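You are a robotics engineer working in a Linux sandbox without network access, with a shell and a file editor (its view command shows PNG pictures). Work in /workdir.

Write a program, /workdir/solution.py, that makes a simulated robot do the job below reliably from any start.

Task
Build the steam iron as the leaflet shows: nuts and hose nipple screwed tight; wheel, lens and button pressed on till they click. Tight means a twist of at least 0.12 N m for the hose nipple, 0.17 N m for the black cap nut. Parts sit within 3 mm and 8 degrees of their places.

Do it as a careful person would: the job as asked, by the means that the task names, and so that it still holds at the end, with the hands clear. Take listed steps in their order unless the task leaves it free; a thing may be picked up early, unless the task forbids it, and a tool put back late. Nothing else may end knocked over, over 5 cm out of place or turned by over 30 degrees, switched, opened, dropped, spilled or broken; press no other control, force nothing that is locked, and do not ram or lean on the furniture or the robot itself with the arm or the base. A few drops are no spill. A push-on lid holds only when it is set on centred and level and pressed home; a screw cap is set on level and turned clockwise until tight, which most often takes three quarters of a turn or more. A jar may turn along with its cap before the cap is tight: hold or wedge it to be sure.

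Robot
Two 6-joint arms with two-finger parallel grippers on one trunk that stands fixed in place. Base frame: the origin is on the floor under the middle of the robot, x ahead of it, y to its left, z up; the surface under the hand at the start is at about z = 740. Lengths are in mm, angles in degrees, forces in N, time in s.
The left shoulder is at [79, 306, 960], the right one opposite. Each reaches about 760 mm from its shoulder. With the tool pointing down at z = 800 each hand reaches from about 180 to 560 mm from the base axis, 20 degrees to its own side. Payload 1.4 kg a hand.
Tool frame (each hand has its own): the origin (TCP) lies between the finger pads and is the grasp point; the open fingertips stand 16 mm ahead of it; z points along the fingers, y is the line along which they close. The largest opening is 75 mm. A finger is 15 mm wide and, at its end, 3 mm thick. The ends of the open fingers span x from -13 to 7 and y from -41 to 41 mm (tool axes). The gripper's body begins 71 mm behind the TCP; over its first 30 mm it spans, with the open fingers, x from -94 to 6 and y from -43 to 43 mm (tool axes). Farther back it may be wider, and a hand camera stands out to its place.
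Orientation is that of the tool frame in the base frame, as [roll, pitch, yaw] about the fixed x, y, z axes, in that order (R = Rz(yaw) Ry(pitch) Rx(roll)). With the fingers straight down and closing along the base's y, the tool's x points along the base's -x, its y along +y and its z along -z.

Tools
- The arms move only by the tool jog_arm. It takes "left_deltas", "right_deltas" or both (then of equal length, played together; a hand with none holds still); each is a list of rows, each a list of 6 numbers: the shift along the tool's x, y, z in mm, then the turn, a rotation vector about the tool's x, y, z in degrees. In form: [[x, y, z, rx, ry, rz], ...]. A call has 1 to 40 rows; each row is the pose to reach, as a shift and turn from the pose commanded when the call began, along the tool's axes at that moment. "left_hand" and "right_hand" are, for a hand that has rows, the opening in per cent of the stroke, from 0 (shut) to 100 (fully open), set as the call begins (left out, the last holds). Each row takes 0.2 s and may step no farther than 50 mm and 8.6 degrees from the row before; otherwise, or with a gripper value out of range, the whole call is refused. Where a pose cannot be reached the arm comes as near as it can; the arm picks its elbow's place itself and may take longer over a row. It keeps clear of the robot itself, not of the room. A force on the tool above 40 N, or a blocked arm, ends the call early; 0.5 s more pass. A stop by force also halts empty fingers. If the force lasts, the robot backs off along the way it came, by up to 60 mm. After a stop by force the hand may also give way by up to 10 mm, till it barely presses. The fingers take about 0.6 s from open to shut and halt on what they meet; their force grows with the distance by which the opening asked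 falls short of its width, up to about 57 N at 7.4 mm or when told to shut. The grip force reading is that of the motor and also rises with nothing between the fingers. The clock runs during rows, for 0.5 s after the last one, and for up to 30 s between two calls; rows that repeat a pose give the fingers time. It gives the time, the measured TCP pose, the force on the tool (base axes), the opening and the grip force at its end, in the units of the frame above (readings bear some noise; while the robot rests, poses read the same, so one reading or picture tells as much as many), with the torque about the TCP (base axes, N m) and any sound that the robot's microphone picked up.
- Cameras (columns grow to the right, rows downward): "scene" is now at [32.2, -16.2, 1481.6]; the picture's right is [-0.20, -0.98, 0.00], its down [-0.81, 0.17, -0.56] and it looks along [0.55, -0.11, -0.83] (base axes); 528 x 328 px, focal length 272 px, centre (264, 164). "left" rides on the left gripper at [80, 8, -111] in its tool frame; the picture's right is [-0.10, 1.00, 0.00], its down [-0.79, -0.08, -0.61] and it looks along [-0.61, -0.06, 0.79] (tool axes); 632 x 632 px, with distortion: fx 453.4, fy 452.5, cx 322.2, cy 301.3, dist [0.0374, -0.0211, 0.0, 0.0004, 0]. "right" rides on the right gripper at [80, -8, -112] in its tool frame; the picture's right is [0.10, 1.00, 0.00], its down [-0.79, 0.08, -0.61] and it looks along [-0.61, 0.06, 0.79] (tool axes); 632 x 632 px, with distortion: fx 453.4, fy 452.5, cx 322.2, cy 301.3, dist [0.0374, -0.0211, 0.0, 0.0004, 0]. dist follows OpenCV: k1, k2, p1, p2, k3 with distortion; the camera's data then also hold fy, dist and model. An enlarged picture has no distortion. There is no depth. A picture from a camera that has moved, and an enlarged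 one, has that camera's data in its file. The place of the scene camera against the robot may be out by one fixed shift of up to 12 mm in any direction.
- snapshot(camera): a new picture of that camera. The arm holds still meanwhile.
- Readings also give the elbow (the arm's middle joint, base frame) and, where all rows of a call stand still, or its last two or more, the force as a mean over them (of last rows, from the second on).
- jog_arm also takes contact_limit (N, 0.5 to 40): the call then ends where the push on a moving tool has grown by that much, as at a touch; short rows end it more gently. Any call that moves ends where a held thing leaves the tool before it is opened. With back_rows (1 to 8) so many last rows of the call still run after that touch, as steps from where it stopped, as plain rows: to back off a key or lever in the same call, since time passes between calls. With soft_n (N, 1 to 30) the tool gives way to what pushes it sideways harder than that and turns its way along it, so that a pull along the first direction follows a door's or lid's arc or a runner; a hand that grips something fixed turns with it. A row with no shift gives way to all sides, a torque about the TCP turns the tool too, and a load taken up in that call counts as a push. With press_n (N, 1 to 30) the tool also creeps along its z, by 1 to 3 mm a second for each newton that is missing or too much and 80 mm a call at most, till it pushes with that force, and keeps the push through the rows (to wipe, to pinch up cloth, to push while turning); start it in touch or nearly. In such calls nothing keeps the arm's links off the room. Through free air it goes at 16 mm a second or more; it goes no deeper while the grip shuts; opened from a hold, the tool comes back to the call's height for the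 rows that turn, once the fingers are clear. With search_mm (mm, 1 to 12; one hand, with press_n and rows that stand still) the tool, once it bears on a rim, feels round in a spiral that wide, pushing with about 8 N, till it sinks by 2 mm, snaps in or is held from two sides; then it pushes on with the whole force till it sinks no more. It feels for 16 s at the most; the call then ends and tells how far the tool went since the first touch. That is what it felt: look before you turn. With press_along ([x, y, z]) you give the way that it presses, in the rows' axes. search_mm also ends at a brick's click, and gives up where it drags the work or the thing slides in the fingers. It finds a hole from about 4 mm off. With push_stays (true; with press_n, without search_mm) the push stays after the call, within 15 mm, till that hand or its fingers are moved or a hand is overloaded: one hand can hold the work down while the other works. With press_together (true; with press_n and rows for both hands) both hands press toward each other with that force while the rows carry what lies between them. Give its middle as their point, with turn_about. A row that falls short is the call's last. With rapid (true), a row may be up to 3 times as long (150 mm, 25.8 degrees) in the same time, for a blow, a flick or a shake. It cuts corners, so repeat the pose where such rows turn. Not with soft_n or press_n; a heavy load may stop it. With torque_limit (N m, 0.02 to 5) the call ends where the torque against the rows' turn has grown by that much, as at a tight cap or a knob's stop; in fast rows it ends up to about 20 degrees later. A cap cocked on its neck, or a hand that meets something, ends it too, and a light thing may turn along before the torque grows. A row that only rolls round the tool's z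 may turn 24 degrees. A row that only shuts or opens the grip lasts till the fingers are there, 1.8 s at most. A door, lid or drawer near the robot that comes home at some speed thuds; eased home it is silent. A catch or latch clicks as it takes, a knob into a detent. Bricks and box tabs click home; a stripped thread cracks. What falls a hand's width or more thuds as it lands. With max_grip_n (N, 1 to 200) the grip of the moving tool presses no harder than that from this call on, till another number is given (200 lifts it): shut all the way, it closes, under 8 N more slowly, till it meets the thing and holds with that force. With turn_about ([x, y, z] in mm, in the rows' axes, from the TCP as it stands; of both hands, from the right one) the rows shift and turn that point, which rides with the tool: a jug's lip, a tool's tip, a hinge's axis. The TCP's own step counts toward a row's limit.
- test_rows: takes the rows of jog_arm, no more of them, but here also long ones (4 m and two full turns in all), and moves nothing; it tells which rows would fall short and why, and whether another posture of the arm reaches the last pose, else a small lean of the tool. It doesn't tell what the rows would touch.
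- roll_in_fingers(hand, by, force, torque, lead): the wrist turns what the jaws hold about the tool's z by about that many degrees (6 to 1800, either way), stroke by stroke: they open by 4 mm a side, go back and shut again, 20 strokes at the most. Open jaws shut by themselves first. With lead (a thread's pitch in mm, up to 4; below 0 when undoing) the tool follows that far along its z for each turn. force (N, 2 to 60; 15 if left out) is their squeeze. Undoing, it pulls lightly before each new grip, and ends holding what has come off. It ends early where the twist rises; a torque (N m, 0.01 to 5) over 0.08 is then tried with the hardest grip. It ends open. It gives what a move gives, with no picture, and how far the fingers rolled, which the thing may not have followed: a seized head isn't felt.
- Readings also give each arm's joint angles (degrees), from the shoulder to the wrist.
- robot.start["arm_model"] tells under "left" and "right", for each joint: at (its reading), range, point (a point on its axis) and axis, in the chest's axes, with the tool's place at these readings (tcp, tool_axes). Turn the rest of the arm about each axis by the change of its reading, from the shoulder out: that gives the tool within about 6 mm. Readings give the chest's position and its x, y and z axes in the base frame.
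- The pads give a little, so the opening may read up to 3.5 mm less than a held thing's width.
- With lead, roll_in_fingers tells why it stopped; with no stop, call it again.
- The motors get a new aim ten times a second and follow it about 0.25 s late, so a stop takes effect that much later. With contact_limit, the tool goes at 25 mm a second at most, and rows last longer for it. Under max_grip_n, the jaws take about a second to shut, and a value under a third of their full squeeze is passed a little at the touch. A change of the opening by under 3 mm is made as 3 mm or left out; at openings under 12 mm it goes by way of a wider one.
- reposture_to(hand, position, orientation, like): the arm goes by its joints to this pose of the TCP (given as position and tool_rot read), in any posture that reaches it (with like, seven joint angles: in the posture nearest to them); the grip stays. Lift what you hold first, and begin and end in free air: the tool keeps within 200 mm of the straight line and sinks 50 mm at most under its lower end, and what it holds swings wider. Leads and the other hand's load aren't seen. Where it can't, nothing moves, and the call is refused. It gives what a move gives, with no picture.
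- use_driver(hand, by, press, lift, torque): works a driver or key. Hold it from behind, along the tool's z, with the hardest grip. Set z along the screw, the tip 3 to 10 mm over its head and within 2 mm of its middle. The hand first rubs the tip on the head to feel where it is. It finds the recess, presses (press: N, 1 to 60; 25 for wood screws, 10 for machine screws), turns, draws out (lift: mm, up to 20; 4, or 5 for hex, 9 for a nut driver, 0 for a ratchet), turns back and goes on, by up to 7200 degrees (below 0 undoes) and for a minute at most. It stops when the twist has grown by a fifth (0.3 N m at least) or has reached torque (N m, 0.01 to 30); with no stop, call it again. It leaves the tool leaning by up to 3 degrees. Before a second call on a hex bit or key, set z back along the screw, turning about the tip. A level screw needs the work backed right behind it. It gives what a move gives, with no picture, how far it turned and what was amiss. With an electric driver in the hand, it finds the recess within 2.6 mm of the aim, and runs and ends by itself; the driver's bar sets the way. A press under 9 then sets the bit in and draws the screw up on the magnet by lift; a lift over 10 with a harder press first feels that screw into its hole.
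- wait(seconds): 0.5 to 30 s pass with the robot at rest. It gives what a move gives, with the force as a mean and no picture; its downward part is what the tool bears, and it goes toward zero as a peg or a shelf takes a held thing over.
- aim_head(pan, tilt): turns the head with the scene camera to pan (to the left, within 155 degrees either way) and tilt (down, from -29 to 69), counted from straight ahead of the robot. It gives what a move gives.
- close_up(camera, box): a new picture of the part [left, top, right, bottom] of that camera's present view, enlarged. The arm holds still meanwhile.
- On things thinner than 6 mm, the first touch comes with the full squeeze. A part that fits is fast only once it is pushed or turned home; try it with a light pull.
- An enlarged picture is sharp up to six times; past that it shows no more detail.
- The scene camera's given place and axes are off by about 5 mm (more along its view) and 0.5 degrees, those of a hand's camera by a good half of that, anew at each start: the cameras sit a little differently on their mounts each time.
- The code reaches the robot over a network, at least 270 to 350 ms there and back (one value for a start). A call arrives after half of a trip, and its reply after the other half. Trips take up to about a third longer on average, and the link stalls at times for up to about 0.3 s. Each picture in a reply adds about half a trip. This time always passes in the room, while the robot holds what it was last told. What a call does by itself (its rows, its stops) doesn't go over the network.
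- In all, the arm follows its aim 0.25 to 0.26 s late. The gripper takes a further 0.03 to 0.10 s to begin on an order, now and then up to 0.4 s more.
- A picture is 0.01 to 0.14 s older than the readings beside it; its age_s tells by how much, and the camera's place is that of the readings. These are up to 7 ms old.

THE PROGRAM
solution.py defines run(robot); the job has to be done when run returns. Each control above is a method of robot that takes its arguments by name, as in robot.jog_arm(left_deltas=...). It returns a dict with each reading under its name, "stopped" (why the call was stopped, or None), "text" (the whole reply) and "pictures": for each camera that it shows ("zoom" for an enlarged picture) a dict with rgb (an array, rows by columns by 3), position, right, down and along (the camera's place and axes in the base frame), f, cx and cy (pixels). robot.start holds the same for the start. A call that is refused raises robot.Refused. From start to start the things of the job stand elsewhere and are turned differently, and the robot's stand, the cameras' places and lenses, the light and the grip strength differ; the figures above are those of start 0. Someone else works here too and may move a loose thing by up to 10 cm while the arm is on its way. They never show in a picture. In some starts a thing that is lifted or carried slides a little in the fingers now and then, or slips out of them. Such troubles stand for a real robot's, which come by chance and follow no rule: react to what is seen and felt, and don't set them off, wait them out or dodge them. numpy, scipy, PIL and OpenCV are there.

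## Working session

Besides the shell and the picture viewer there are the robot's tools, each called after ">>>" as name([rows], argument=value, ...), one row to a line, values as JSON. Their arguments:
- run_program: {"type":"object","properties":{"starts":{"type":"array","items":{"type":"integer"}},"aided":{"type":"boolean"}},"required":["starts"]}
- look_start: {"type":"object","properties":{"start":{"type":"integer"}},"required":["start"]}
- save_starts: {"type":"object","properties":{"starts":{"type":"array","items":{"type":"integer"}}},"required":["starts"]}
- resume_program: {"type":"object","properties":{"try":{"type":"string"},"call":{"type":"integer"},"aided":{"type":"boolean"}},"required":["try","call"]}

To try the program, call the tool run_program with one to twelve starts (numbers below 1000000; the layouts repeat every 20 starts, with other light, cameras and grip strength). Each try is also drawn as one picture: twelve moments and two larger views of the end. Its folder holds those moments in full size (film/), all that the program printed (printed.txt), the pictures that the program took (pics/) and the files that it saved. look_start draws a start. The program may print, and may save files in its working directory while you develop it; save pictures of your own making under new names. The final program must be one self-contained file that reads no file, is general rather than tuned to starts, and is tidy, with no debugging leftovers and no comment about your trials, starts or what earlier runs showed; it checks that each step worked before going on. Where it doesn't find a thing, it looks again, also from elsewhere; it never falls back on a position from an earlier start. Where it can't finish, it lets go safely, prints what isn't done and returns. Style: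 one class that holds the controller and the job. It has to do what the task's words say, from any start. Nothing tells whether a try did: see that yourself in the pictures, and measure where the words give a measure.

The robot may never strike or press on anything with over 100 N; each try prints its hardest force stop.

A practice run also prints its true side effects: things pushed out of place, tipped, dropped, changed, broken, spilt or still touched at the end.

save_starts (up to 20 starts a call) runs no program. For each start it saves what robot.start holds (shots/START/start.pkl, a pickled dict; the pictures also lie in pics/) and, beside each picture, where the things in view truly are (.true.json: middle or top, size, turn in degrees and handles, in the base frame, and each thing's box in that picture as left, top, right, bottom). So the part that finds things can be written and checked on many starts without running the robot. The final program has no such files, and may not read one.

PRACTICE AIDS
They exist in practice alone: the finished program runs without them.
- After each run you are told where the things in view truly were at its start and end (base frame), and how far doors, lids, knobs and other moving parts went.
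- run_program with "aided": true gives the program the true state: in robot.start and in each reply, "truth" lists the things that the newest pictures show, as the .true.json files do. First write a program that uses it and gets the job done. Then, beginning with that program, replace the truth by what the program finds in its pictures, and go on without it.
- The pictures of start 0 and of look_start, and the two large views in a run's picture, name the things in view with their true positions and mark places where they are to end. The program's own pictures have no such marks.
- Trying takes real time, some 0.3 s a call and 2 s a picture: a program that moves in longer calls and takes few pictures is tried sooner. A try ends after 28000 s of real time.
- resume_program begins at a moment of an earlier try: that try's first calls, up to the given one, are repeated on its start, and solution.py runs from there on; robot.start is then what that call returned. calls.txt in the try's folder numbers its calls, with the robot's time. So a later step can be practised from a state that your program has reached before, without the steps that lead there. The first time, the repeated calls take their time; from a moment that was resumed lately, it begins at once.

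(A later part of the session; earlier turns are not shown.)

```bash
cd /workdir && cat src/g_plan.py src/z_dev.py dev/offline.py
```

```text
# ----------------------------------------------------------------------------- the job and the ways to hold its parts

IRON = 'soleplate'

# In the leaflet's order: part, its seat on the soleplate, the height at which its foot meets its guide, how it ends.
STEPS = (
    ('element', (0, 0, SOLE_TOP), PAD_TOP, 'lay'),
    ('plate', (0, 0, PAD_TOP), STUD_TOP, 'slide'),
    ('fuse', (FUSE_X, 0, PAD_TOP), PLATE_TOP, 'push'),
    ('thermostat', (0, 0, PAD_TOP), PLATE_TOP, 'lay'),
    ('spacer', (-STUD_X, 0, PLATE_TOP), STUD_TOP, 'slide'),
    ('spacer', (STUD_X, 0, PLATE_TOP), STUD_TOP, 'slide'),
    ('cover', (0, 0, STRIP_TOP - 45.3), STUD_TOP - 33, 'slide'),
    ('wheel', (0, 0, STRIP_TOP + 1), PAD_TOP + 45, 'snap'),
    ('lens', (LENS_X, 0, STRIP_TOP), STRIP_TOP + 6, 'snap'),
    ('nipple', (*STUB, STRIP_TOP), STRIP_TOP + 9.2, 'screw'),
    ('post', (-STUD_X, 0, STRIP_TOP), STUD_TOP, 'slide'),
    ('post', (STUD_X, 0, STRIP_TOP), STUD_TOP, 'slide'),
    ('handle', (0, 0, POST_TOP), STUD_TOP, 'slide'),
    ('washer', (-STUD_X, 0, HANDLE_TOP), STUD_TOP, 'slide'),
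    ('washer', (STUD_X, 0, HANDLE_TOP), STUD_TOP, 'slide'),
    ('nut', (-STUD_X, 0, HANDLE_TOP + 2.8), STUD_TOP, 'screw'),
    ('nut', (STUD_X, 0, HANDLE_TOP + 2.8), STUD_TOP, 'screw'),
    ('button', (BUTTON_X, 0, HANDLE_TOP), HANDLE_TOP + 6, 'snap'),
)
TIGHT = {'nipple': 0.12, 'nut': 0.17}

# The parts whose seat moves with another part than the soleplate.
GUIDES = {'fuse': 'plate', 'thermostat': 'plate', 'wheel': 'thermostat', 'lens': 'cover', 'nipple': 'cover', 'button': 'handle'}

# Where a part is gripped: x, y and the height of the fingertips; the tool's yaws in the part's frame; the width held.
GRIPS = {
    'soleplate': [((x, 0, z), range(0, 360, 15), 5.8) for x in (-STUD_X, STUD_X) for z in (70, 100, 131)],
    'element': [((68, 21, 11), (90,), 15.8), ((68, -21, 11), (-90,), 15.8), ((68, 0, 5), (0, 180), 66)],
    'plate': [((x, 0, 2), (0, 180), 51.7) for x in (-32, 0, 32)],
    'cover': [((x, 0, 37.5), (0, 180), 37.7) for x in (-25, 0, 25)] + [((*STUB, 46.5), (-64, 116), 7.7)],
    'handle': [((x, 0, 6), (0, 180), 27.8) for x in (-25, 0, 25)],
    'fuse': [((0, 0, 11), (0,), 11.6)],
    'thermostat': [((0, 0, 26), (0,), 9), ((0, 0, 38), (0,), 6)],
    'spacer': [((0, 0, 5), (0,), 16)],
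    'wheel': [((0, 0, 4), (0,), 31)],
    'lens': [((0, 0, 3), (0,), 14)],
    'nipple': [((0, 0, 2.5), (0,), 20.2)],
    'post': [((0, 0, 20), (0,), 16.9)],
    'washer': [((0, 0, -3), (0,), 18.6)],
    'nut': [((0, 0, 3), (0,), 22.4)],
    'button': [((0, 0, 3), (0,), 15.4)],
}
TILTS = (0, -13, 13, 24, 35, 44, 50, 55)
PAD = np.array([0.0, 0.0, 9.0])
ROBOT = make_shape(hulls=[cuboid((100, 172), (-450, 450), (TABLE, 925))])


def kind_of(name):
    return name.split()[0]


@functools.lru_cache(None)
def holds(kind):
    """The tool poses in a part's frame by which it can be held: with widths, costs and whether they hold it firmly."""
    found = []
    for ((x, y, z), yaws, width), tilt in itertools.product(GRIPS[kind], TILTS):
        for yaw in np.radians(yaws):
            T = tool_pose((0, 0, 0), yaw, np.radians(tilt)) @ pose(-PAD)
            tip = apply(T, gripper_shape(0)['skin'][:8])[:, 2].min()
            cost, firm = (tilt / 20) ** 2 + (width < 8) + 5 * (width > 60), abs(y) < 20
            if kind == IRON:
                cost, firm = cost + 8 * np.cos(yaw) ** 2 + z / 60, abs(np.cos(yaw)) < 0.4 and z < 120
            elif kind != 'element':
                cost += abs(x) / 50
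            found.append((pose((x, y, z - tip)) @ T, width, cost + 4 * (not firm), firm))
    return [np.array(column) for column in zip(*found)]


def spins(kind):
    """The turns about its axis that leave a part the same."""
    return np.array([level((0, 0, 0), yaw) for yaw in np.radians([0] if kind in LONG else range(0, 360, 15))])


def solid_world(bodies):
    """Joins (shape, pose) pairs to one shape in their common frame."""
    solids = [(normals @ T[:3, :3].T, offsets - normals @ T[:3, :3].T @ T[:3, 3], apply(T, centre), radius)
              for shape, T in bodies for normals, offsets, centre, radius in shape['solids']]
    return {'skin': np.vstack([apply(T, shape['skin']) for shape, T in bodies]), 'solids': solids}


def distance(solids, points, limit):
    """How far points stay outside of convex solids, up to limit; negative within them."""
    if len(points):
        centres, radii = (np.array([solid[k] for solid in solids]) for k in (2, 3))
        near = cdist(centres, points) < radii[:, None] + limit
        for k in np.flatnonzero(near.any(1)):
            limit = min(limit, (points[near[k]] @ solids[k][0].T + solids[k][1]).max(1).min())
    return limit


def clearance(shape, T, world, limit):
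    points, skin = apply(T, shape['skin']), world['skin']
    skin = skin[((skin > points.min(0) - limit) & (skin < points.max(0) + limit)).all(1)]
    return distance(world['solids'], points, distance(shape['solids'], apply(inverse(T), skin), limit))


def crowding(T, width, world, floor):
    """What it costs to have the gripper this near to other things and its body this near to the floor."""
    shape = gripper_shape(round(width))
    if apply(T, shape['skin'][shape['skin'][:, 2] < -30])[:, 2].min() < floor + 10:
        return np.inf
    room = clearance(shape, T, world, 6.0)
    return np.inf if room < 0.8 else 3 * (1 - room / 6) ** 2


def opening_for(width, room):
    return min(width + 2 * room, 75.0)


@functools.lru_cache(None)
def seatings(index):
    """For a step, by hold and spin: the tool's pose on the soleplate, the cost, and the height of letting go."""
    kind, seat, entry, ending = STEPS[index]
    world = solid_world([(SHAPES[IRON], np.eye(4))] + [(SHAPES[step[0]], pose(step[1])) for step in STEPS[:index]])
    grips, widths, _, firm = holds(kind)
    tools = pose(seat) @ spins(kind) @ grips[:, None]
    costs, drops = np.full(tools.shape[:2], np.inf), np.zeros(tools.shape[:2])
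    for k in np.ndindex(costs.shape):
        for drop in (0, 5, 10, 20, 30, 42) if ending == 'slide' else (0,):
            if firm[k[0]] and drop / 12 < costs[k] and drop <= max(entry - seat[2] - 7, 0):
                cost = drop / 12 + crowding(lifted(tools[k], drop), opening_for(widths[k[0]], 3), world, 0)
                if cost < costs[k]:
                    costs[k], drops[k] = cost, drop
    return tools, costs, drops


def carried_doubt(grip, doubt):
    """A covariance about the pads, in the tool's axes, as one of the part that is held by this grip."""
    R, p = grip[:3, :3], apply(grip, PAD)
    move = np.block([[R, np.cross(p, R.T).T], [np.zeros((3, 3)), R]])
    return move @ doubt @ move.T


def longest_run(flags):
    """The slice of the longest stretch of true flags."""
    edges = np.flatnonzero(np.diff(np.r_[0, flags, 0])).reshape(-1, 2)
    return slice(*max(edges, key=np.ptp, default=(0, 0)))


# ---- development only
import pickle, time, traceback
np.set_printoptions(precision=2, suppress=True, linewidth=220)


_make_view, _fit = make_view, fit
LAST = {}


def make_view(picture, frame):
    return dict(_make_view(picture, frame), source={k: v for k, v in picture.items() if k != 'rgb'})


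def fit(frames, shapes, sights, free, searches=()):
    LAST.update(frames=frames, sights=sights, free=free, searches=searches, time=time.time())
    return _fit(frames, shapes, sights, free, searches)


class Dev(IronBuilder):
    pictures = 0
    count = 0
    calls = 0

    def __init__(self, robot):
        self.file = open('log.txt', 'w')
        super().__init__(robot)

    def log(self, *words):
        def show(w):
            if isinstance(w, np.ndarray) and w.shape == (6,):
                return str(np.r_[w[:3], np.degrees(w[3:])])
            return '%.2f' % w if isinstance(w, float) else str(w)
        print('%6.1f c%d' % (self.reading['clock'], self.calls), *map(show, words), file=self.file, flush=True)
        if words[0] in ('check', 'stroke'):
            self.truth()

    known = None

    def truth(self):
        things = self.known['things'] if isinstance(self.known, dict) else self.known or []
        for sole in [t for t in things if t['name'] == 'soleplate']:
            back = inverse(level(sole['centre'], np.radians(sole['yaw'])))
            words = ['%s %s z%s t%s y%s' % (t['name'].split()[-1], apply(back, t['centre'])[:2].round(1), [z - 740 for z in t['foot_top_z']], t.get('tilt'), t['yaw'])
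                     for t in things if t is not sole and (np.abs(apply(back, t['centre'])[:2]) < (110, 55)).all()]
            self.log('   truth', sole['centre'], sole['yaw'], ' | '.join(words))

    def call(self, tool, **arguments):
        reply = super().call(tool, **arguments)
        self.calls += 1
        if reply.get('truth'):
            self.known = reply['truth']
        for picture in reply.get('pictures', {}).values():
            picture['index'] = self.pictures
            self.pictures += 1
        if 'left_position' in reply:
            text = [l for l in reply['text'].split('\n') if not l.startswith(('stops so far', 'left_', 'right_', 'clock', 'chest', 'head pan', 'left joints allow', 'right joints allow'))]
            if text and TALK:
                self.log('   text', tool, ' | '.join(text)[:400])
        return reply

    def drive(self, hand, goals, *a, **k):
        reply = super().drive(hand, goals, *a, **k)
        self.log('   drive', hand, len(goals), 'left deg', np.degrees(goals[-1] - self.angles[hand]).round(2).tolist(),
                 'mm', gap(self.read(hand), forward(hand, goals[-1]))[:3], 'F', list(map(float, self.reading[hand + '_ft_force'])), 'w', self.width(hand))
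        return reply

    def note(self, hand, frames, shapes, sights, support, shares):
        self.count += 1
        views = list({id(v): v for v, _ in sights}.values())
        tiles, ids, spent = [], [id(v) for v in views], time.time() - LAST['time']
        pickle.dump(dict(frames=LAST['frames'], free=LAST['free'], hand=hand, width=self.width(hand), names=list(self.shapes), fitted=frames,
                         views=[(v['source'], v['frame']) for v in views], sights=[(ids.index(id(v)), n) for v, n in sights],
                         searches=[(ids.index(id(v)), n) for v, n in LAST['searches'] if id(v) in ids]), open('look%03d.pkl' % self.count, 'wb'))
        for view in views:
            im = np.ascontiguousarray((255 * (view['image'].clip(0, 255) / 255) ** 0.7).astype('u1'))
            for v, name in sights:
                if v is view:
                    edges = model_edges(frames, shapes, view, name)
                    if len(edges[0]):
                        uv, normal, _, _ = edge_geometry(frames, view, name, *edges)
                        o, c = edge_candidates(view, uv, normal, 3)
                        for (u, w), ok in zip(uv, ((np.abs(o) < 1.5) * c).max(1) > 0.05):
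                            cv2.circle(im, (int(u * 16), int(w * 16)), 13, (0, 255, 0) if ok else (255, 0, 255), -1, cv2.LINE_AA, 4)
            tiles.append(np.pad(im, ((0, 632 - im.shape[0]), (0, 0), (0, 0))) if im.shape[0] < 632 else im[:632])
        if tiles:
            cv2.imwrite('look%03d.jpg' % self.count, np.hstack(tiles)[..., ::-1], [1, 85])
        self.log('  look %d' % self.count, '%.1fs' % spent, np.array(shares), hand, 'hand moved', gap(self.frames[hand][1], frames[hand][1]),
                 ' '.join('%s%d:%.2f/%d' % (n[:4], [id(x) for x in views].index(id(v)), s, c) for (v, n), (s, c) in zip(sights, support) if c > 8))
        for name in self.carried(hand):
            self.log('     load moved', gap(frames[hand][1] @ self.frames[name][1], world_pose(frames, name)))

    def choose_station(self):
        t = time.time()
        T = super().choose_station()
        now = self.where(IRON)
        self.log('station', now[:2, 3], np.degrees(yaw_of(now)), '->', T[:2, 3], np.degrees(yaw_of(T)), 'edge', self.edge[0, 3], time.time() - t)
        return T

    def prepare(self):
        if not self.robot.start['clock']:
            return super().prepare()
        import base64, zlib
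        state = min((pickle.loads(zlib.decompress(base64.b64decode(x))) for x in STATES),
                    key=lambda state: np.abs(np.array(state['key']) - [self.reading[h + '_position'] for h in SIDE]).max())
        self.__dict__.update(state)
        self.shapes = {name: SHAPES[kind_of(name)] for name in state['names']}
        self.fixtures = [((ROBOT, TRAY, LEAFLET, RIB)[k], T) for k, T in state['fix']]
        self.overview, self.known = state['over'], None
        self.log('resumed', np.array(state['key']) - [self.reading[h + '_position'] for h in SIDE])

    def begin(self):
        index = self.done
        if getattr(self, 'saved', None) != self.calls:
            self.saved = self.calls
            state = {k: v for k, v in self.__dict__.items() if k not in ('robot', 'file', 'shapes', 'fixtures', 'overview', 'reading')}
            state['names'] = list(self.shapes)
            state['fix'] = [([ROBOT, TRAY, LEAFLET, RIB].index(s) if 0 else [id(x) for x in (ROBOT, TRAY, LEAFLET, RIB)].index(id(s)), T) for s, T in self.fixtures]
            state['over'] = {k: self.overview[k] for k in ('f', 'centre', 'frame')}
            state['over']['image'] = np.zeros(self.overview['image'].shape, 'u1')[..., :1]
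            state['key'] = [list(self.reading[h + '_position']) for h in SIDE]
            pickle.dump(state, open('state_%02d_c%d.pkl' % (index, self.calls), 'wb'))
            if index >= STOP_AT:
                raise KeyError('stop')


TALK, STOP_AT = True, 99


def run(robot):
    job = Dev(robot)
    try:
        job.build()
    except Exception as trouble:
        job.log(traceback.format_exc())
        print('FAILED at step', job.done, repr(trouble)[:150])
# offline planner check on the saved survey maps
import sys,pickle,glob,time; sys.path.insert(0,'/workdir')
import os; os.chdir('/tmp')
import solution as S, numpy as np
class R: pass
def job(s,pics):
    r=R(); r.start=pickle.load(open(f'/workdir/shots/{s}/start.pkl','rb')); j=S.IronBuilder(r)
    j.log=lambda *a:None
    j.table_pictures=lambda:pics
    return j
if __name__=='__main__':
  for f in sorted(glob.glob('/workdir/runs/007_start*/data.pkl')):
    s=int(f.split('start')[1].split('/')[0]); pics,_=pickle.load(open(f,'rb'))
    if len(sys.argv)>1 and str(s) not in sys.argv[1:]: continue
    j=job(s,[p for k,p in pics.items() if k!='full'])
    t=time.time(); j.survey(); t1=time.time(); T=j.choose_station(); n=j.where('soleplate')
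    print(s,len(j.shapes),'edge',j.edge[0,3].round(),n[:2,3].round(),np.degrees(S.yaw_of(n)).round(),'->',T[:2,3].round(),np.degrees(S.yaw_of(T)).round(),'t %.1f %.1f'%(t1-t,time.time()-t1))
    j.frames['soleplate']=(None,T); out=[]
    for i,st in enumerate(S.STEPS):
        j.done=i; name=j.part_for(i); c,h,hold,sp=j.choose_way(name); G=S.holds(st[0])[0][hold]
        word='%s:%.1f%s%d'%(st[0][:4],c,h[0].upper(),round(np.degrees(np.arcsin(G[2,0]))))
        if c>9:
            t=time.time(); tk=j.takings(name); d=j.choose_stop(name,{h:tk[h].min(1) for h in S.SIDE})
            word+='[stop %.1f %s %s %.0fs]'%(d[0],d[1:3],d[3][:2,3].round() if len(d)>1 else '',time.time()-t)
        out.append(word); j.forget(name); j.add(name,'soleplate',S.pose(st[1]),S.spread(1,1,1,1,1,1))
    print('   ',' '.join(out),flush=True)
```

```bash
cd /workdir && sed -n 1,430p src/h_robot.py
```

```text
# ----------------------------------------------------------------------------- the controller and the job

CLEAR = STUD_TOP + 20
# How far a part that would hide the iron is held to the side while the iron is sought.
ASIDE = {'cover': 95, 'handle': 45}
# Where a part is aimed, from its seat, in one trial after the other.
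TRIALS = ((0, 0), (0, 0), (0, 0), (0.8, 0), (-0.4, 0.7), (-0.4, -0.7))
# For each joint: how far it trails its command, how far it hangs off it, and its play against the motor.
FRICTION = np.radians([[0.62, 0], [1.3, -0.22], [0.87, -0.19], [0.84, 0], [0.85, 0], [0.77, 0]])
PLAY = np.radians([0.18, 0.03, 0.03, 0.1, 0.11, 0.07])
# The most that friction in the wrist adds to the reading of a twist, in N m.
WRIST_DRAG = 0.17
# The readings' error: a pose that holds only nearby, offsets of the joints, and a shift of the whole arm.
NEARBY = spread(1.2, 1.2, 1.2, 0.35, 0.35, 0.35)
ERROR = block_diag(NEARBY, np.radians(1.6) ** 2 * np.eye(6), np.diag([100.0, 100.0, 9.0]))


class IronBuilder:
    def __init__(self, robot):
        self.robot, self.reading = robot, robot.start
        self.command = {hand: self.read(hand) for hand in SIDE}
        self.angles = {hand: joints(hand, self.read(hand)) for hand in SIDE}
        self.error, self.error_doubt = {}, {}
        self.doubt_readings()
        self.friction = {hand: FRICTION.copy() for hand in SIDE}
        self.friction_doubt = {hand: np.tile(np.radians(0.18) ** 2 * np.eye(2), (6, 1, 1)) for hand in SIDE}
        self.frames, self.shapes, self.doubts = {}, {}, {}
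        self.fixtures, self.edge, self.bare, self.overview = [], None, None, None
        self.parked, self.unladen, self.hold = set(), {}, None
        self.done, self.snapped = 0, False

    # ------------------------------------------------------------------------- the arms

    def call(self, tool, **arguments):
        reply = getattr(self.robot, tool)(**arguments)
        self.snapped |= re.search('heard:.*(snap|click)', reply['text']) is not None
        if 'left_position' in reply:
            self.reading = reply
            for hand in SIDE:
                motors = joints(hand, self.read(hand))
                self.angles[hand] = self.angles[hand].clip(motors - PLAY, motors + PLAY)
        return reply

    def read(self, hand):
        R = Rotation.from_euler('xyz', self.reading[hand + '_tool_rot'], degrees=True)
        return pose(self.reading[hand + '_position'], R.as_matrix())

    def width(self, hand):
        return self.reading[hand + '_gripper_width']

    def doubt_readings(self):
        for hand in SIDE:
            self.error[hand], self.error_doubt[hand] = np.zeros(len(ERROR)), ERROR.copy()

    def tool(self, hand, error=None):
        """Where the tool truly is, as far as the readings' error is known."""
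        error = self.error[hand] if error is None else error
        return pose(error[12:]) @ nudged(forward(hand, self.angles[hand] + error[6:12]), error[:6])

    def aim(self, hand, T):
        """What the joints read when the tool is truly at T."""
        error, T = self.error[hand], np.array(T)
        T[..., :3, 3] -= error[:3] + error[12:]
        T[..., :3, :3] = Rotation.from_rotvec(-error[3:6]).as_matrix() @ T[..., :3, :3]
        return joints(hand, T) - error[6:12]

    def effort(self, hand, T):
        return strain(self.aim(hand, T))

    def resync(self, hand):
        """Makes the command known again after a call that chose its own end."""
        T = forward(hand, (self.angles[hand] + self.friction[hand][:, 1]).clip(JOINT_LOW, JOINT_HIGH))
        self.command[hand] = self.read(hand)
        with contextlib.suppress(self.robot.Refused):
            self.call('reposture_to', hand=hand, position=T[:3, 3].tolist(),
                      orientation=Rotation.from_matrix(T[:3, :3]).as_euler('xyz', degrees=True).tolist())
            self.command[hand] = T

    def jog(self, hand, poses, opening=None, **options):
        """Commands these poses, a row each, and gives the last reply."""
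        rows, last = [], self.command[hand]
        for T in poses:
            change = gap(last, T)
            rows += [nudged(last, share * change) for share in np.linspace(0, 1, int(span(change) / 48) + 2)[1:]]
            last = T
        if opening is not None:
            options[hand + '_hand'] = float(np.clip(opening / 0.75, 0, 100))
        for first in range(0, len(rows), 40):
            twists = [pose_twist(inverse(self.command[hand]) @ T) for T in rows[first:first + 40]]
            options[hand + '_deltas'] = [np.r_[t[:3], np.degrees(t[3:])].round(3).tolist() for t in twists]
            reply = self.call('jog_arm', **options)
            self.command[hand] = rows[first + len(twists) - 1]
            if reply['stopped']:
                self.resync(hand)
                break
        self.parked.discard(hand)
        return reply

    def drive(self, hand, goals, opening=None, learn=True, **options):
        """Takes the joints through their goals, leading each by its friction band."""
        band, hang = self.friction[hand].T
        start = self.angles[hand]
        reached, sense, commands = start, np.zeros(6), []
        for goal in goals:
            driven = np.abs(goal - reached) > np.where((goal - reached) * sense > 0, 0, np.radians(0.12))
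            self.angles[hand] = np.where(driven & ((goal - reached) * sense < 0), reached, self.angles[hand])
            sense = np.where(driven, np.sign(goal - reached), sense)
            reached = np.where(driven, goal, reached)
            commands.append(forward(hand, reached + sense * band + hang))
        reply = self.jog(hand, commands + commands[-1:], opening, **options)
        if learn and not reply['stopped']:
            lag = joints(hand, self.command[hand]) - self.angles[hand]
            for k in np.flatnonzero(np.abs(reached - goals[max(len(goals) - 4, 0)] if len(goals) > 3 else reached - start) > np.radians(0.5)):
                sight, doubt = np.array([sense[k], 1.0]), self.friction_doubt[hand][k]
                variance = sight @ doubt @ sight + np.radians(0.2) ** 2
                gain, bound = doubt @ sight / variance, 2 * np.sqrt(variance)
                self.friction[hand][k] += gain * np.clip(lag[k] - sight @ self.friction[hand][k], -bound, bound)
                doubt += np.diag(np.radians([0.02, 0.04]) ** 2) - np.outer(gain, sight @ doubt)
        return reply

    def follow(self, hand, *legs, speed=42.0, last=1.5, opening=None, **options):
        """Runs along legs of true poses and slows down between them."""
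        goals = []
        for leg in legs:
            path = self.aim(hand, leg)
            goals += paced(hand, path.clip(JOINT_LOW - 0.03, JOINT_HIGH + 0.03), speed, last if leg is legs[-1] else 8.0)
        reply = self.drive(hand, goals, opening, **options)
        if reply['stopped']:
            raise RuntimeError('the %s arm was stopped: %s' % (hand, reply['stopped']))
        return reply

    def move(self, hand, goal, **options):
        return self.follow(hand, line(self.tool(hand), goal), **options)

    def miss(self, hand, goal, point, long=False, swinging=False):
        """The weighted error of a point that rides with the tool, and how the joints change it.

        With swinging, it is the error that is left once the shoulder has taken the point to the goal's height.
        """
        J = slopes(lambda angles: forward(hand, angles) @ pose(point), self.angles[hand])
        if swinging:
            J[:2] -= np.outer(J[:2, 1] / J[2, 1], J[2])
        J *= np.array([1, 1, 0.15 if swinging else 0.45, 20, 20, 48 if long else 4])[:, None]
        return J @ (self.aim(hand, goal) - self.angles[hand]), J

    def settle(self, hand, goal, tolerance, *measure):
        """Corrects what friction left over, with those joints that do it best."""
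        for _ in range(5):
            miss, J = self.miss(hand, goal, *measure)
            if np.linalg.norm(miss) < tolerance:
                return
            scatter = (J ** 2).sum(0) * np.radians([0.1, 0.18, 0.25, 0.18, 0.13, 0.14]) ** 2
            ways = []
            for chosen in map(np.array, list(itertools.product((False, True), repeat=6))[1:]):
                step = np.zeros(6)
                step[chosen] = np.linalg.lstsq(J[:, chosen], miss, rcond=None)[0]
                ways.append((((miss - J @ step) ** 2).sum() + 0.6 * scatter[chosen].sum() + 100 * step @ step, step))
            step = min(ways, key=lambda way: way[0])[1]
            run_up = np.sign(step) * np.maximum(np.abs(step), np.radians(0.55))
            shares = (0.6, 0.3, 0) if np.allclose(run_up, step) else (1, 1, 0.6, 0.3, 0)
            self.drive(hand, [self.angles[hand] + step - share * run_up for share in shares])

    def carried(self, hand):
        return [name for name in self.shapes if self.frames[name][0] == hand]

    def aloft(self, hand, T, height, fits=lambda T: True):
        """T raised to a height, and drawn in as far as it takes for the arm to reach it and for it to fit."""
        T = lifted(T, max(height - T[2, 3], 0))
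        inward = pose(-4 * unit((T[:3, 3] - arm_base(hand)) * [1, 1, 0]))
        for _ in range(60):
            if self.aim(hand, T)[2] > JOINT_LOW[2] and fits(T):
                break
            T = inward @ T
        return T

    def route(self, hand, goal):
        """The legs of a way up, over everything, past the leaflet and down to the goal."""
        bulk = np.vstack([gripper_shape(75)['skin']]
                         + [apply(self.frames[name][1], self.shapes[name]['skin']) for name in self.carried(hand)])
        tall = solid_world([body for body in self.fixtures if body[0] is LEAFLET] or [(ROBOT, np.eye(4))])['solids']
        start = self.tool(hand)
        height = TABLE + CLEAR - min((bulk @ T[2, :3]).min() for T in (start, goal))
        up, down = ([self.aloft(hand, T, z) for z in np.linspace(T[2, 3], max(height, T[2, 3]), 20)] for T in (start, goal))
        over = [self.aloft(hand, forward(hand, q), height, lambda T: distance(tall, apply(T, bulk), 15) >= 15)
                for q in np.linspace(joints(hand, up[-1]), joints(hand, down[-1]), 40)]
        over = up[-1:] + over + down[-1:]
        return [leg for leg in (up, over, down[::-1]) if leg is over or span(gap(leg[0], leg[-1])) > 1]

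    def travel(self, hand, goal, opening=None):
        for other in set(SIDE) - self.parked - {hand}:
            self.park(other)
        self.follow(hand, *self.route(hand, goal), opening=opening)
        self.error[hand][:6] = self.error_doubt[hand][:6] = self.error_doubt[hand][:, :6] = 0
        self.error_doubt[hand][:6, :6] = NEARBY

    def park(self, hand):
        """Takes an arm out of the other's way and out of the head camera's view."""
        self.follow(hand, *self.route(hand, tool_pose((130, 590 * SIDE[hand], 950), np.radians(70) * SIDE[hand])), last=8.0)
        self.parked.add(hand)

    def rise(self, hand, height):
        T = self.tool(hand)
        self.follow(hand, [self.aloft(hand, T, z) for z in np.linspace(T[2, 3], height, 20)], speed=25.0, last=5.0)

    def push(self, hand, force, **options):
        """Pushes straight down for a moment."""
        self.call('jog_arm', press_n=force, press_along=(-self.read(hand)[2, :3]).tolist(), **options,
                  **{hand + '_deltas': [[0] * 6] * 10})
        self.resync(hand)

    def set_fingers(self, hand, opening):
        self.jog(hand, [self.command[hand]], opening)

    def relax(self, hand):
        """Stops pushing."""
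        self.drive(hand, [self.angles[hand]])

    def open_fingers(self, hand, opening):
        self.friction[hand], self.friction_doubt[hand] = self.unladen.pop(hand, (self.friction[hand], self.friction_doubt[hand]))
        self.relax(hand)
        self.set_fingers(hand, opening)

    # ------------------------------------------------------------------------- the eyes

    def where(self, name):
        return world_pose(self.frames, name)

    def add(self, name, parent, T, doubt):
        self.frames[name], self.shapes[name], self.doubts[name] = (parent, T), SHAPES[kind_of(name)], doubt

    def forget(self, name):
        del self.frames[name], self.shapes[name], self.doubts[name]

    def loose(self):
        return [name for name in self.shapes if self.frames[name][0] is None and name != IRON]

    def assembly(self):
        return [name for name in self.shapes if IRON in lineage(self.frames, name)]

    def world(self, without=()):
        """Everything that stands on the table, as one shape."""
        return solid_world(self.fixtures + [(shape, self.where(name)) for name, shape in self.shapes.items()
                                            if name not in without and self.frames[name][0] not in SIDE])

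    def tray_under(self, point):
        for shape, T in self.fixtures:
            if shape is TRAY and (np.abs(apply(inverse(T), point)[:2]) < (160, 133)).all():
                return T
        return None

    def floor(self, point):
        return TABLE if self.tray_under(point) is None else TRAY_FLOOR

    def find_mount(self, hand):
        """Places a hand's camera on its tool by the fingers that it sees."""
        picture, camera = self.robot.start['pictures'][hand], hand + ' camera'
        frames = {hand: (None, np.eye(4)), camera: (hand, inverse(self.read(hand)) @ camera_pose(picture))}
        view = make_view(picture, camera)
        self.frames.update(fit(frames, {hand: finger_outline(self.width(hand))}, [(view, hand)],
                               {camera: spread(3, 3, 3, 0.3, 0.3, 0.3)}, [(view, [hand])])[0])

    def enlarge(self, camera, view, point, zoom):
        """A close-up about a point, from the camera that took view."""
        size = np.array(view['image'].shape[1::-1])
        corner = (project(view, self.where(view['frame']), point)[0] - size / zoom / 2).clip(0, size - size / zoom)
        reply = self.call('close_up', camera=camera, box=np.r_[corner, corner + size / zoom].round(1).tolist())
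        return make_view(reply['pictures']['zoom'], view['frame'])

    def in_view(self, view, name):
        uv, local = project(view, self.where(view['frame']), apply(self.where(name), self.shapes[name]['skin']))
        inside = (uv > 0).all(1) & (uv < view['image'].shape[1::-1]).all(1) & (local[:, 2] > 40) & (local[:, 2] < 1000)
        return inside.mean() > 0.1

    def error_slopes(self, hand):
        """How the tool moves, along its own axes, with each part of the readings' error."""
        back = self.tool(hand)[:3, :3].T
        return block_diag(back, back) @ slopes(lambda error: self.tool(hand, error), self.error[hand])

    def leeway(self, name):
        """How far a body may have been pushed, or have slid in the fingers."""
        parent, T = self.frames[name]
        if parent in SIDE:
            return carried_doubt(inverse(T), spread(3, 0.3, 3, 1, 6, 1))
        yaw = 4 * (kind_of(name) in LONG)
        return spread(1, 1, 4, 1, 1, yaw / 4) if parent else spread(6, 6, 0, 0, 0, yaw)

    def drift(self, name):
        """How far a frame may get from where it was seen, by the next look."""
        if name == 'head':
            return spread(0.6, 0.6, 0.6, 0.05, 0.05, 0.05)
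        long, parent = kind_of(name) in LONG, self.frames[name][0]
        if parent is None:
            return spread(0.6, 0.6, 0, 0, 0, 0.3 * long)
        return spread(0.2, 0.2, 0.05, 0.03, 0.03, 0.15 * long) if parent == IRON else spread(0.2, 0.2, 0.2, 0.15, 0.3, 0.15)

    def look(self, hand, wanted, spot=None, zoom=3.0):
        """Fits the hand and all that it sees to new pictures, and tells whether the wanted bodies were found.

        A spot is also seen enlarged, from the hand and from the head.
        """
        error, doubt, G = self.error[hand], self.error_doubt[hand], self.error_slopes(hand)
        doubt[:6, :6] += NEARBY / 12
        self.frames[hand], prior = (None, self.tool(hand)), G @ doubt @ G.T
        views = [make_view(self.call('snapshot', camera=hand)['pictures'][hand], hand + ' camera')]
        if spot is not None:
            views += [self.enlarge(hand, views[0], spot, zoom), self.enlarge('scene', self.overview, spot, 6)]
        sights = [(view, name) for view in views for name in self.shapes if self.in_view(view, name)]
        searches = []
        for view in views:
            names = sorted((name for seen_in, name in sights if seen_in is view), key=lambda name: -len(self.shapes[name]['skin']))
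            searches += [(view, [name for name in names if hand not in lineage(self.frames, name)])]
            searches += [(view, [name]) for name in names if view is views[0] and self.frames[name][0] != IRON]
        moving = {frame for view, name in sights for frame in lineage(self.frames, name) + [view['frame']]}
        shapes = {**self.shapes, hand: gripper_shape(round(self.width(hand)))}
        for shifted in ((), wanted):
            free = {name: self.doubts[name] + (self.leeway(name) if name in shifted else 0) for name in sorted(moving & set(self.doubts))}
            frames, support, doubts = fit(self.frames, shapes, sights, {hand: prior, **free}, searches)
            shares = [share_found(frames, sights, support, name) for name in wanted]
            self.note(hand, frames, shapes, sights, support, shares)  #dev
            if min(shares) > (0.45 if shifted else 0.55):
                self.frames, gain = frames, doubt @ G.T @ np.linalg.inv(prior)
                doubt -= gain @ (prior - doubts.pop(hand)) @ gain.T
                for _ in range(3):
                    error += gain @ pose_twist(inverse(self.tool(hand)) @ frames[hand][1])
                self.doubts.update({name: left + self.drift(name) for name, left in doubts.items()})
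                return True
        return False

    def find(self, hand, wanted, spot=None, zoom=3.0):
        if not self.look(hand, wanted, spot, zoom):
            raise RuntimeError('the %s is not seen where it was' % ' or the '.join(map(kind_of, wanted)))

    def table_pictures(self):
        """Enlarged head pictures that cover the table within the arms' reach."""
        for hand in sorted(set(SIDE) - self.parked):
            self.park(hand)
        self.call('aim_head', pan=0, tilt=58)
        picture = self.call('snapshot', camera='scene')['pictures']['scene']
        self.overview, size = make_view(picture, 'head'), np.array(picture['rgb'].shape[1::-1])
        self.frames['head'], self.doubts['head'] = (None, camera_pose(picture)), spread(7, 7, 7, 0.5, 0.5, 0.5)
        uv = project(self.overview, camera_pose(picture), spots((190, 850), (-680, 680), TRAY_FLOOR))[0]
        low, high, tile = uv.min(0).clip(0), uv.max(0).clip(None, size), size / 4
        counts = np.ceil((high - low) / (tile - 3)).astype(int)
        corners = itertools.product(*(np.linspace(a, b, n) for a, b, n in zip(low, high - tile, counts)))
        return [self.call('close_up', camera='scene', box=np.r_[corner, corner + tile].round(1).tolist())['pictures']['zoom']
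                for corner in corners]

    def survey(self):
        """Finds the table's edge, the trays, the leaflet, the iron and the parts that are still loose."""
        picture, camera = table_map(self.table_pictures())
        view = make_view(picture, 'map')
        colours = colour_maps(view['image'])
        bench = max(blobs(colours['ground'] > 0.5, 9, 0), key=cv2.contourArea)
        free = cv2.fillConvexPoly(np.zeros(view['image'].shape[:2], np.uint8), cv2.convexHull(bench), 1)
        self.edge = near_edge(bench)
        self.fixtures = [(ROBOT, np.eye(4))] + [(TRAY, T) for T in find_trays(colours, camera[:3, 3])]
        paper = (np.maximum(colours['white'], colours['steel']) > 0.5) & (free > 0)
        for outline in sorted((b for b in blobs(paper, 15, 8000) if b[:, 1].min() < 100), key=len)[-1:]:
            self.fixtures.append((LEAFLET, near_edge(outline)))
            cv2.fillPoly(free, [outline], 0)
        for name in self.loose():
            self.forget(name)
        top = free.copy()
        self.find_iron(view, camera, colours, free)
        for kind in SWATCHES:
            names = ['%s %d' % (kind, k) for k, step in enumerate(STEPS) if step[0] == kind]
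            names = [name for name in names if name not in self.shapes]
            z = TRAY_FLOOR + RIB_HEIGHT * (kind == 'washer')
            guesses = likely_poses(view, camera, colours, kind, z, free > 0, len(names) + 2) if names else []
            found = sorted((refined(view, camera, kind, T, score, {}) for score, T in guesses), key=lambda found: -found[0])
            self.log('survey', kind, [(round(float(score), 2), T[:2, 3].round().tolist()) for score, T in found]) if names else 0  #dev
            for name, (score, T) in zip(names, found):
                if score > 0.3:
                    cover_up(free, view, camera, T, SHAPES[kind])
                    self.add_loose(name, T, camera[:3, 3])
        self.bare = cv2.blur(np.where(free, colours['ground'], 1) * top, (15, 15)) > 0.4

    def find_iron(self, view, camera, colours, free):
        """Finds the iron by the large parts that it bears, or near where it stood last."""
        fitted = {name: self.frames[name][1] for name in self.assembly() if name != IRON}
        marks = {kind_of(name): T for name, T in fitted.items() if kind_of(name) in ('cover', 'handle')} or {IRON: np.eye(4)}
        guesses = [(0.6, self.where(IRON))] if fitted else []
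        for kind, place in marks.items():
            found = likely_poses(view, camera, colours, kind, TABLE + place[2, 3], free > 0, 4)
            guesses += [(0.6 if fitted else score, lifted(T, -place[2, 3])) for score, T in found]
        found = [refined(view, camera, IRON, T, score, fitted) for score, T in guesses]
        self.log('survey iron', [(round(float(score), 2), T[:2, 3].round().tolist(), round(np.degrees(yaw_of(T)))) for score, T in found])  #dev
        score, T = max(found, key=lambda found: found[0], default=(0, None))
        if score < 0.25:
            raise RuntimeError('the iron was not found')
        self.add(IRON, None, T, spread(3, 3, 0.1, 0.05, 0.05, 2))
        for name in self.assembly():
            cover_up(free, view, camera, self.where(name), self.shapes[name])

    def add_loose(self, name, T, eye):
        """Takes note of a part that was seen from eye as if it stood in a tray."""
        tray, on_rib = self.tray_under(T[:3, 3]), kind_of(name) == 'washer'
        if tray is None:
            T, on_rib = pose((T[:3, 3] - eye) * (TABLE - T[2, 3]) / (T[2, 3] - eye[2])) @ T, False
        if on_rib:
            self.fixtures.append((RIB, level(T[:3, 3], yaw_of(tray))))
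        self.add(name, None, T, spread(3, 3, 4 if on_rib else 0.1, 0.05, 0.05, 2 * (kind_of(name) in LONG)))

    # ------------------------------------------------------------------------- choosing the way

    def part_for(self, index):
        """The part for a step: the one that is under way, or else the nearest of its kind."""
        kind = STEPS[index][0]
        names = [name for name in self.shapes if kind_of(name) == kind]
        begun = [name for name in names if self.frames[name][0] in SIDE] + self.assembly()[index + 1:]
        loose = sorted((name for name in names if self.frames[name][0] is None), key=lambda name: self.where(name)[0, 3])
        if not begun + loose:
            raise RuntimeError('no %s was found' % kind)
        return (begun + loose)[0]

    def takings(self, name):
        """By hand, hold and spin: the cost of gripping a part where it stands."""
        grips, widths, costs, _ = holds(kind_of(name))
        tools, world, fixtures = self.where(name) @ spins(kind_of(name)) @ grips[:, None], self.world(), self.world(self.shapes)
        efforts = {hand: self.effort(hand, tools) + self.effort(hand, lifted(tools, 12)) for hand in SIDE}
        room = np.full(tools.shape[:2], np.inf)
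        for k in zip(*np.nonzero(np.isfinite(np.minimum(*efforts.values())))):
            room[k] = costs[k[0]] + crowding(tools[k], opening_for(widths[k[0]], 5.5), world, TABLE)
            room[k] += crowding(tools[k], widths[k[0]], fixtures, TABLE) if np.isfinite(room[k]) else 0
        return {hand: room + efforts[hand] for hand in SIDE}

    def puttings(self, index, irons):
        """By hand, pose of the iron, hold and spin: the cost of putting a step's part on."""
```

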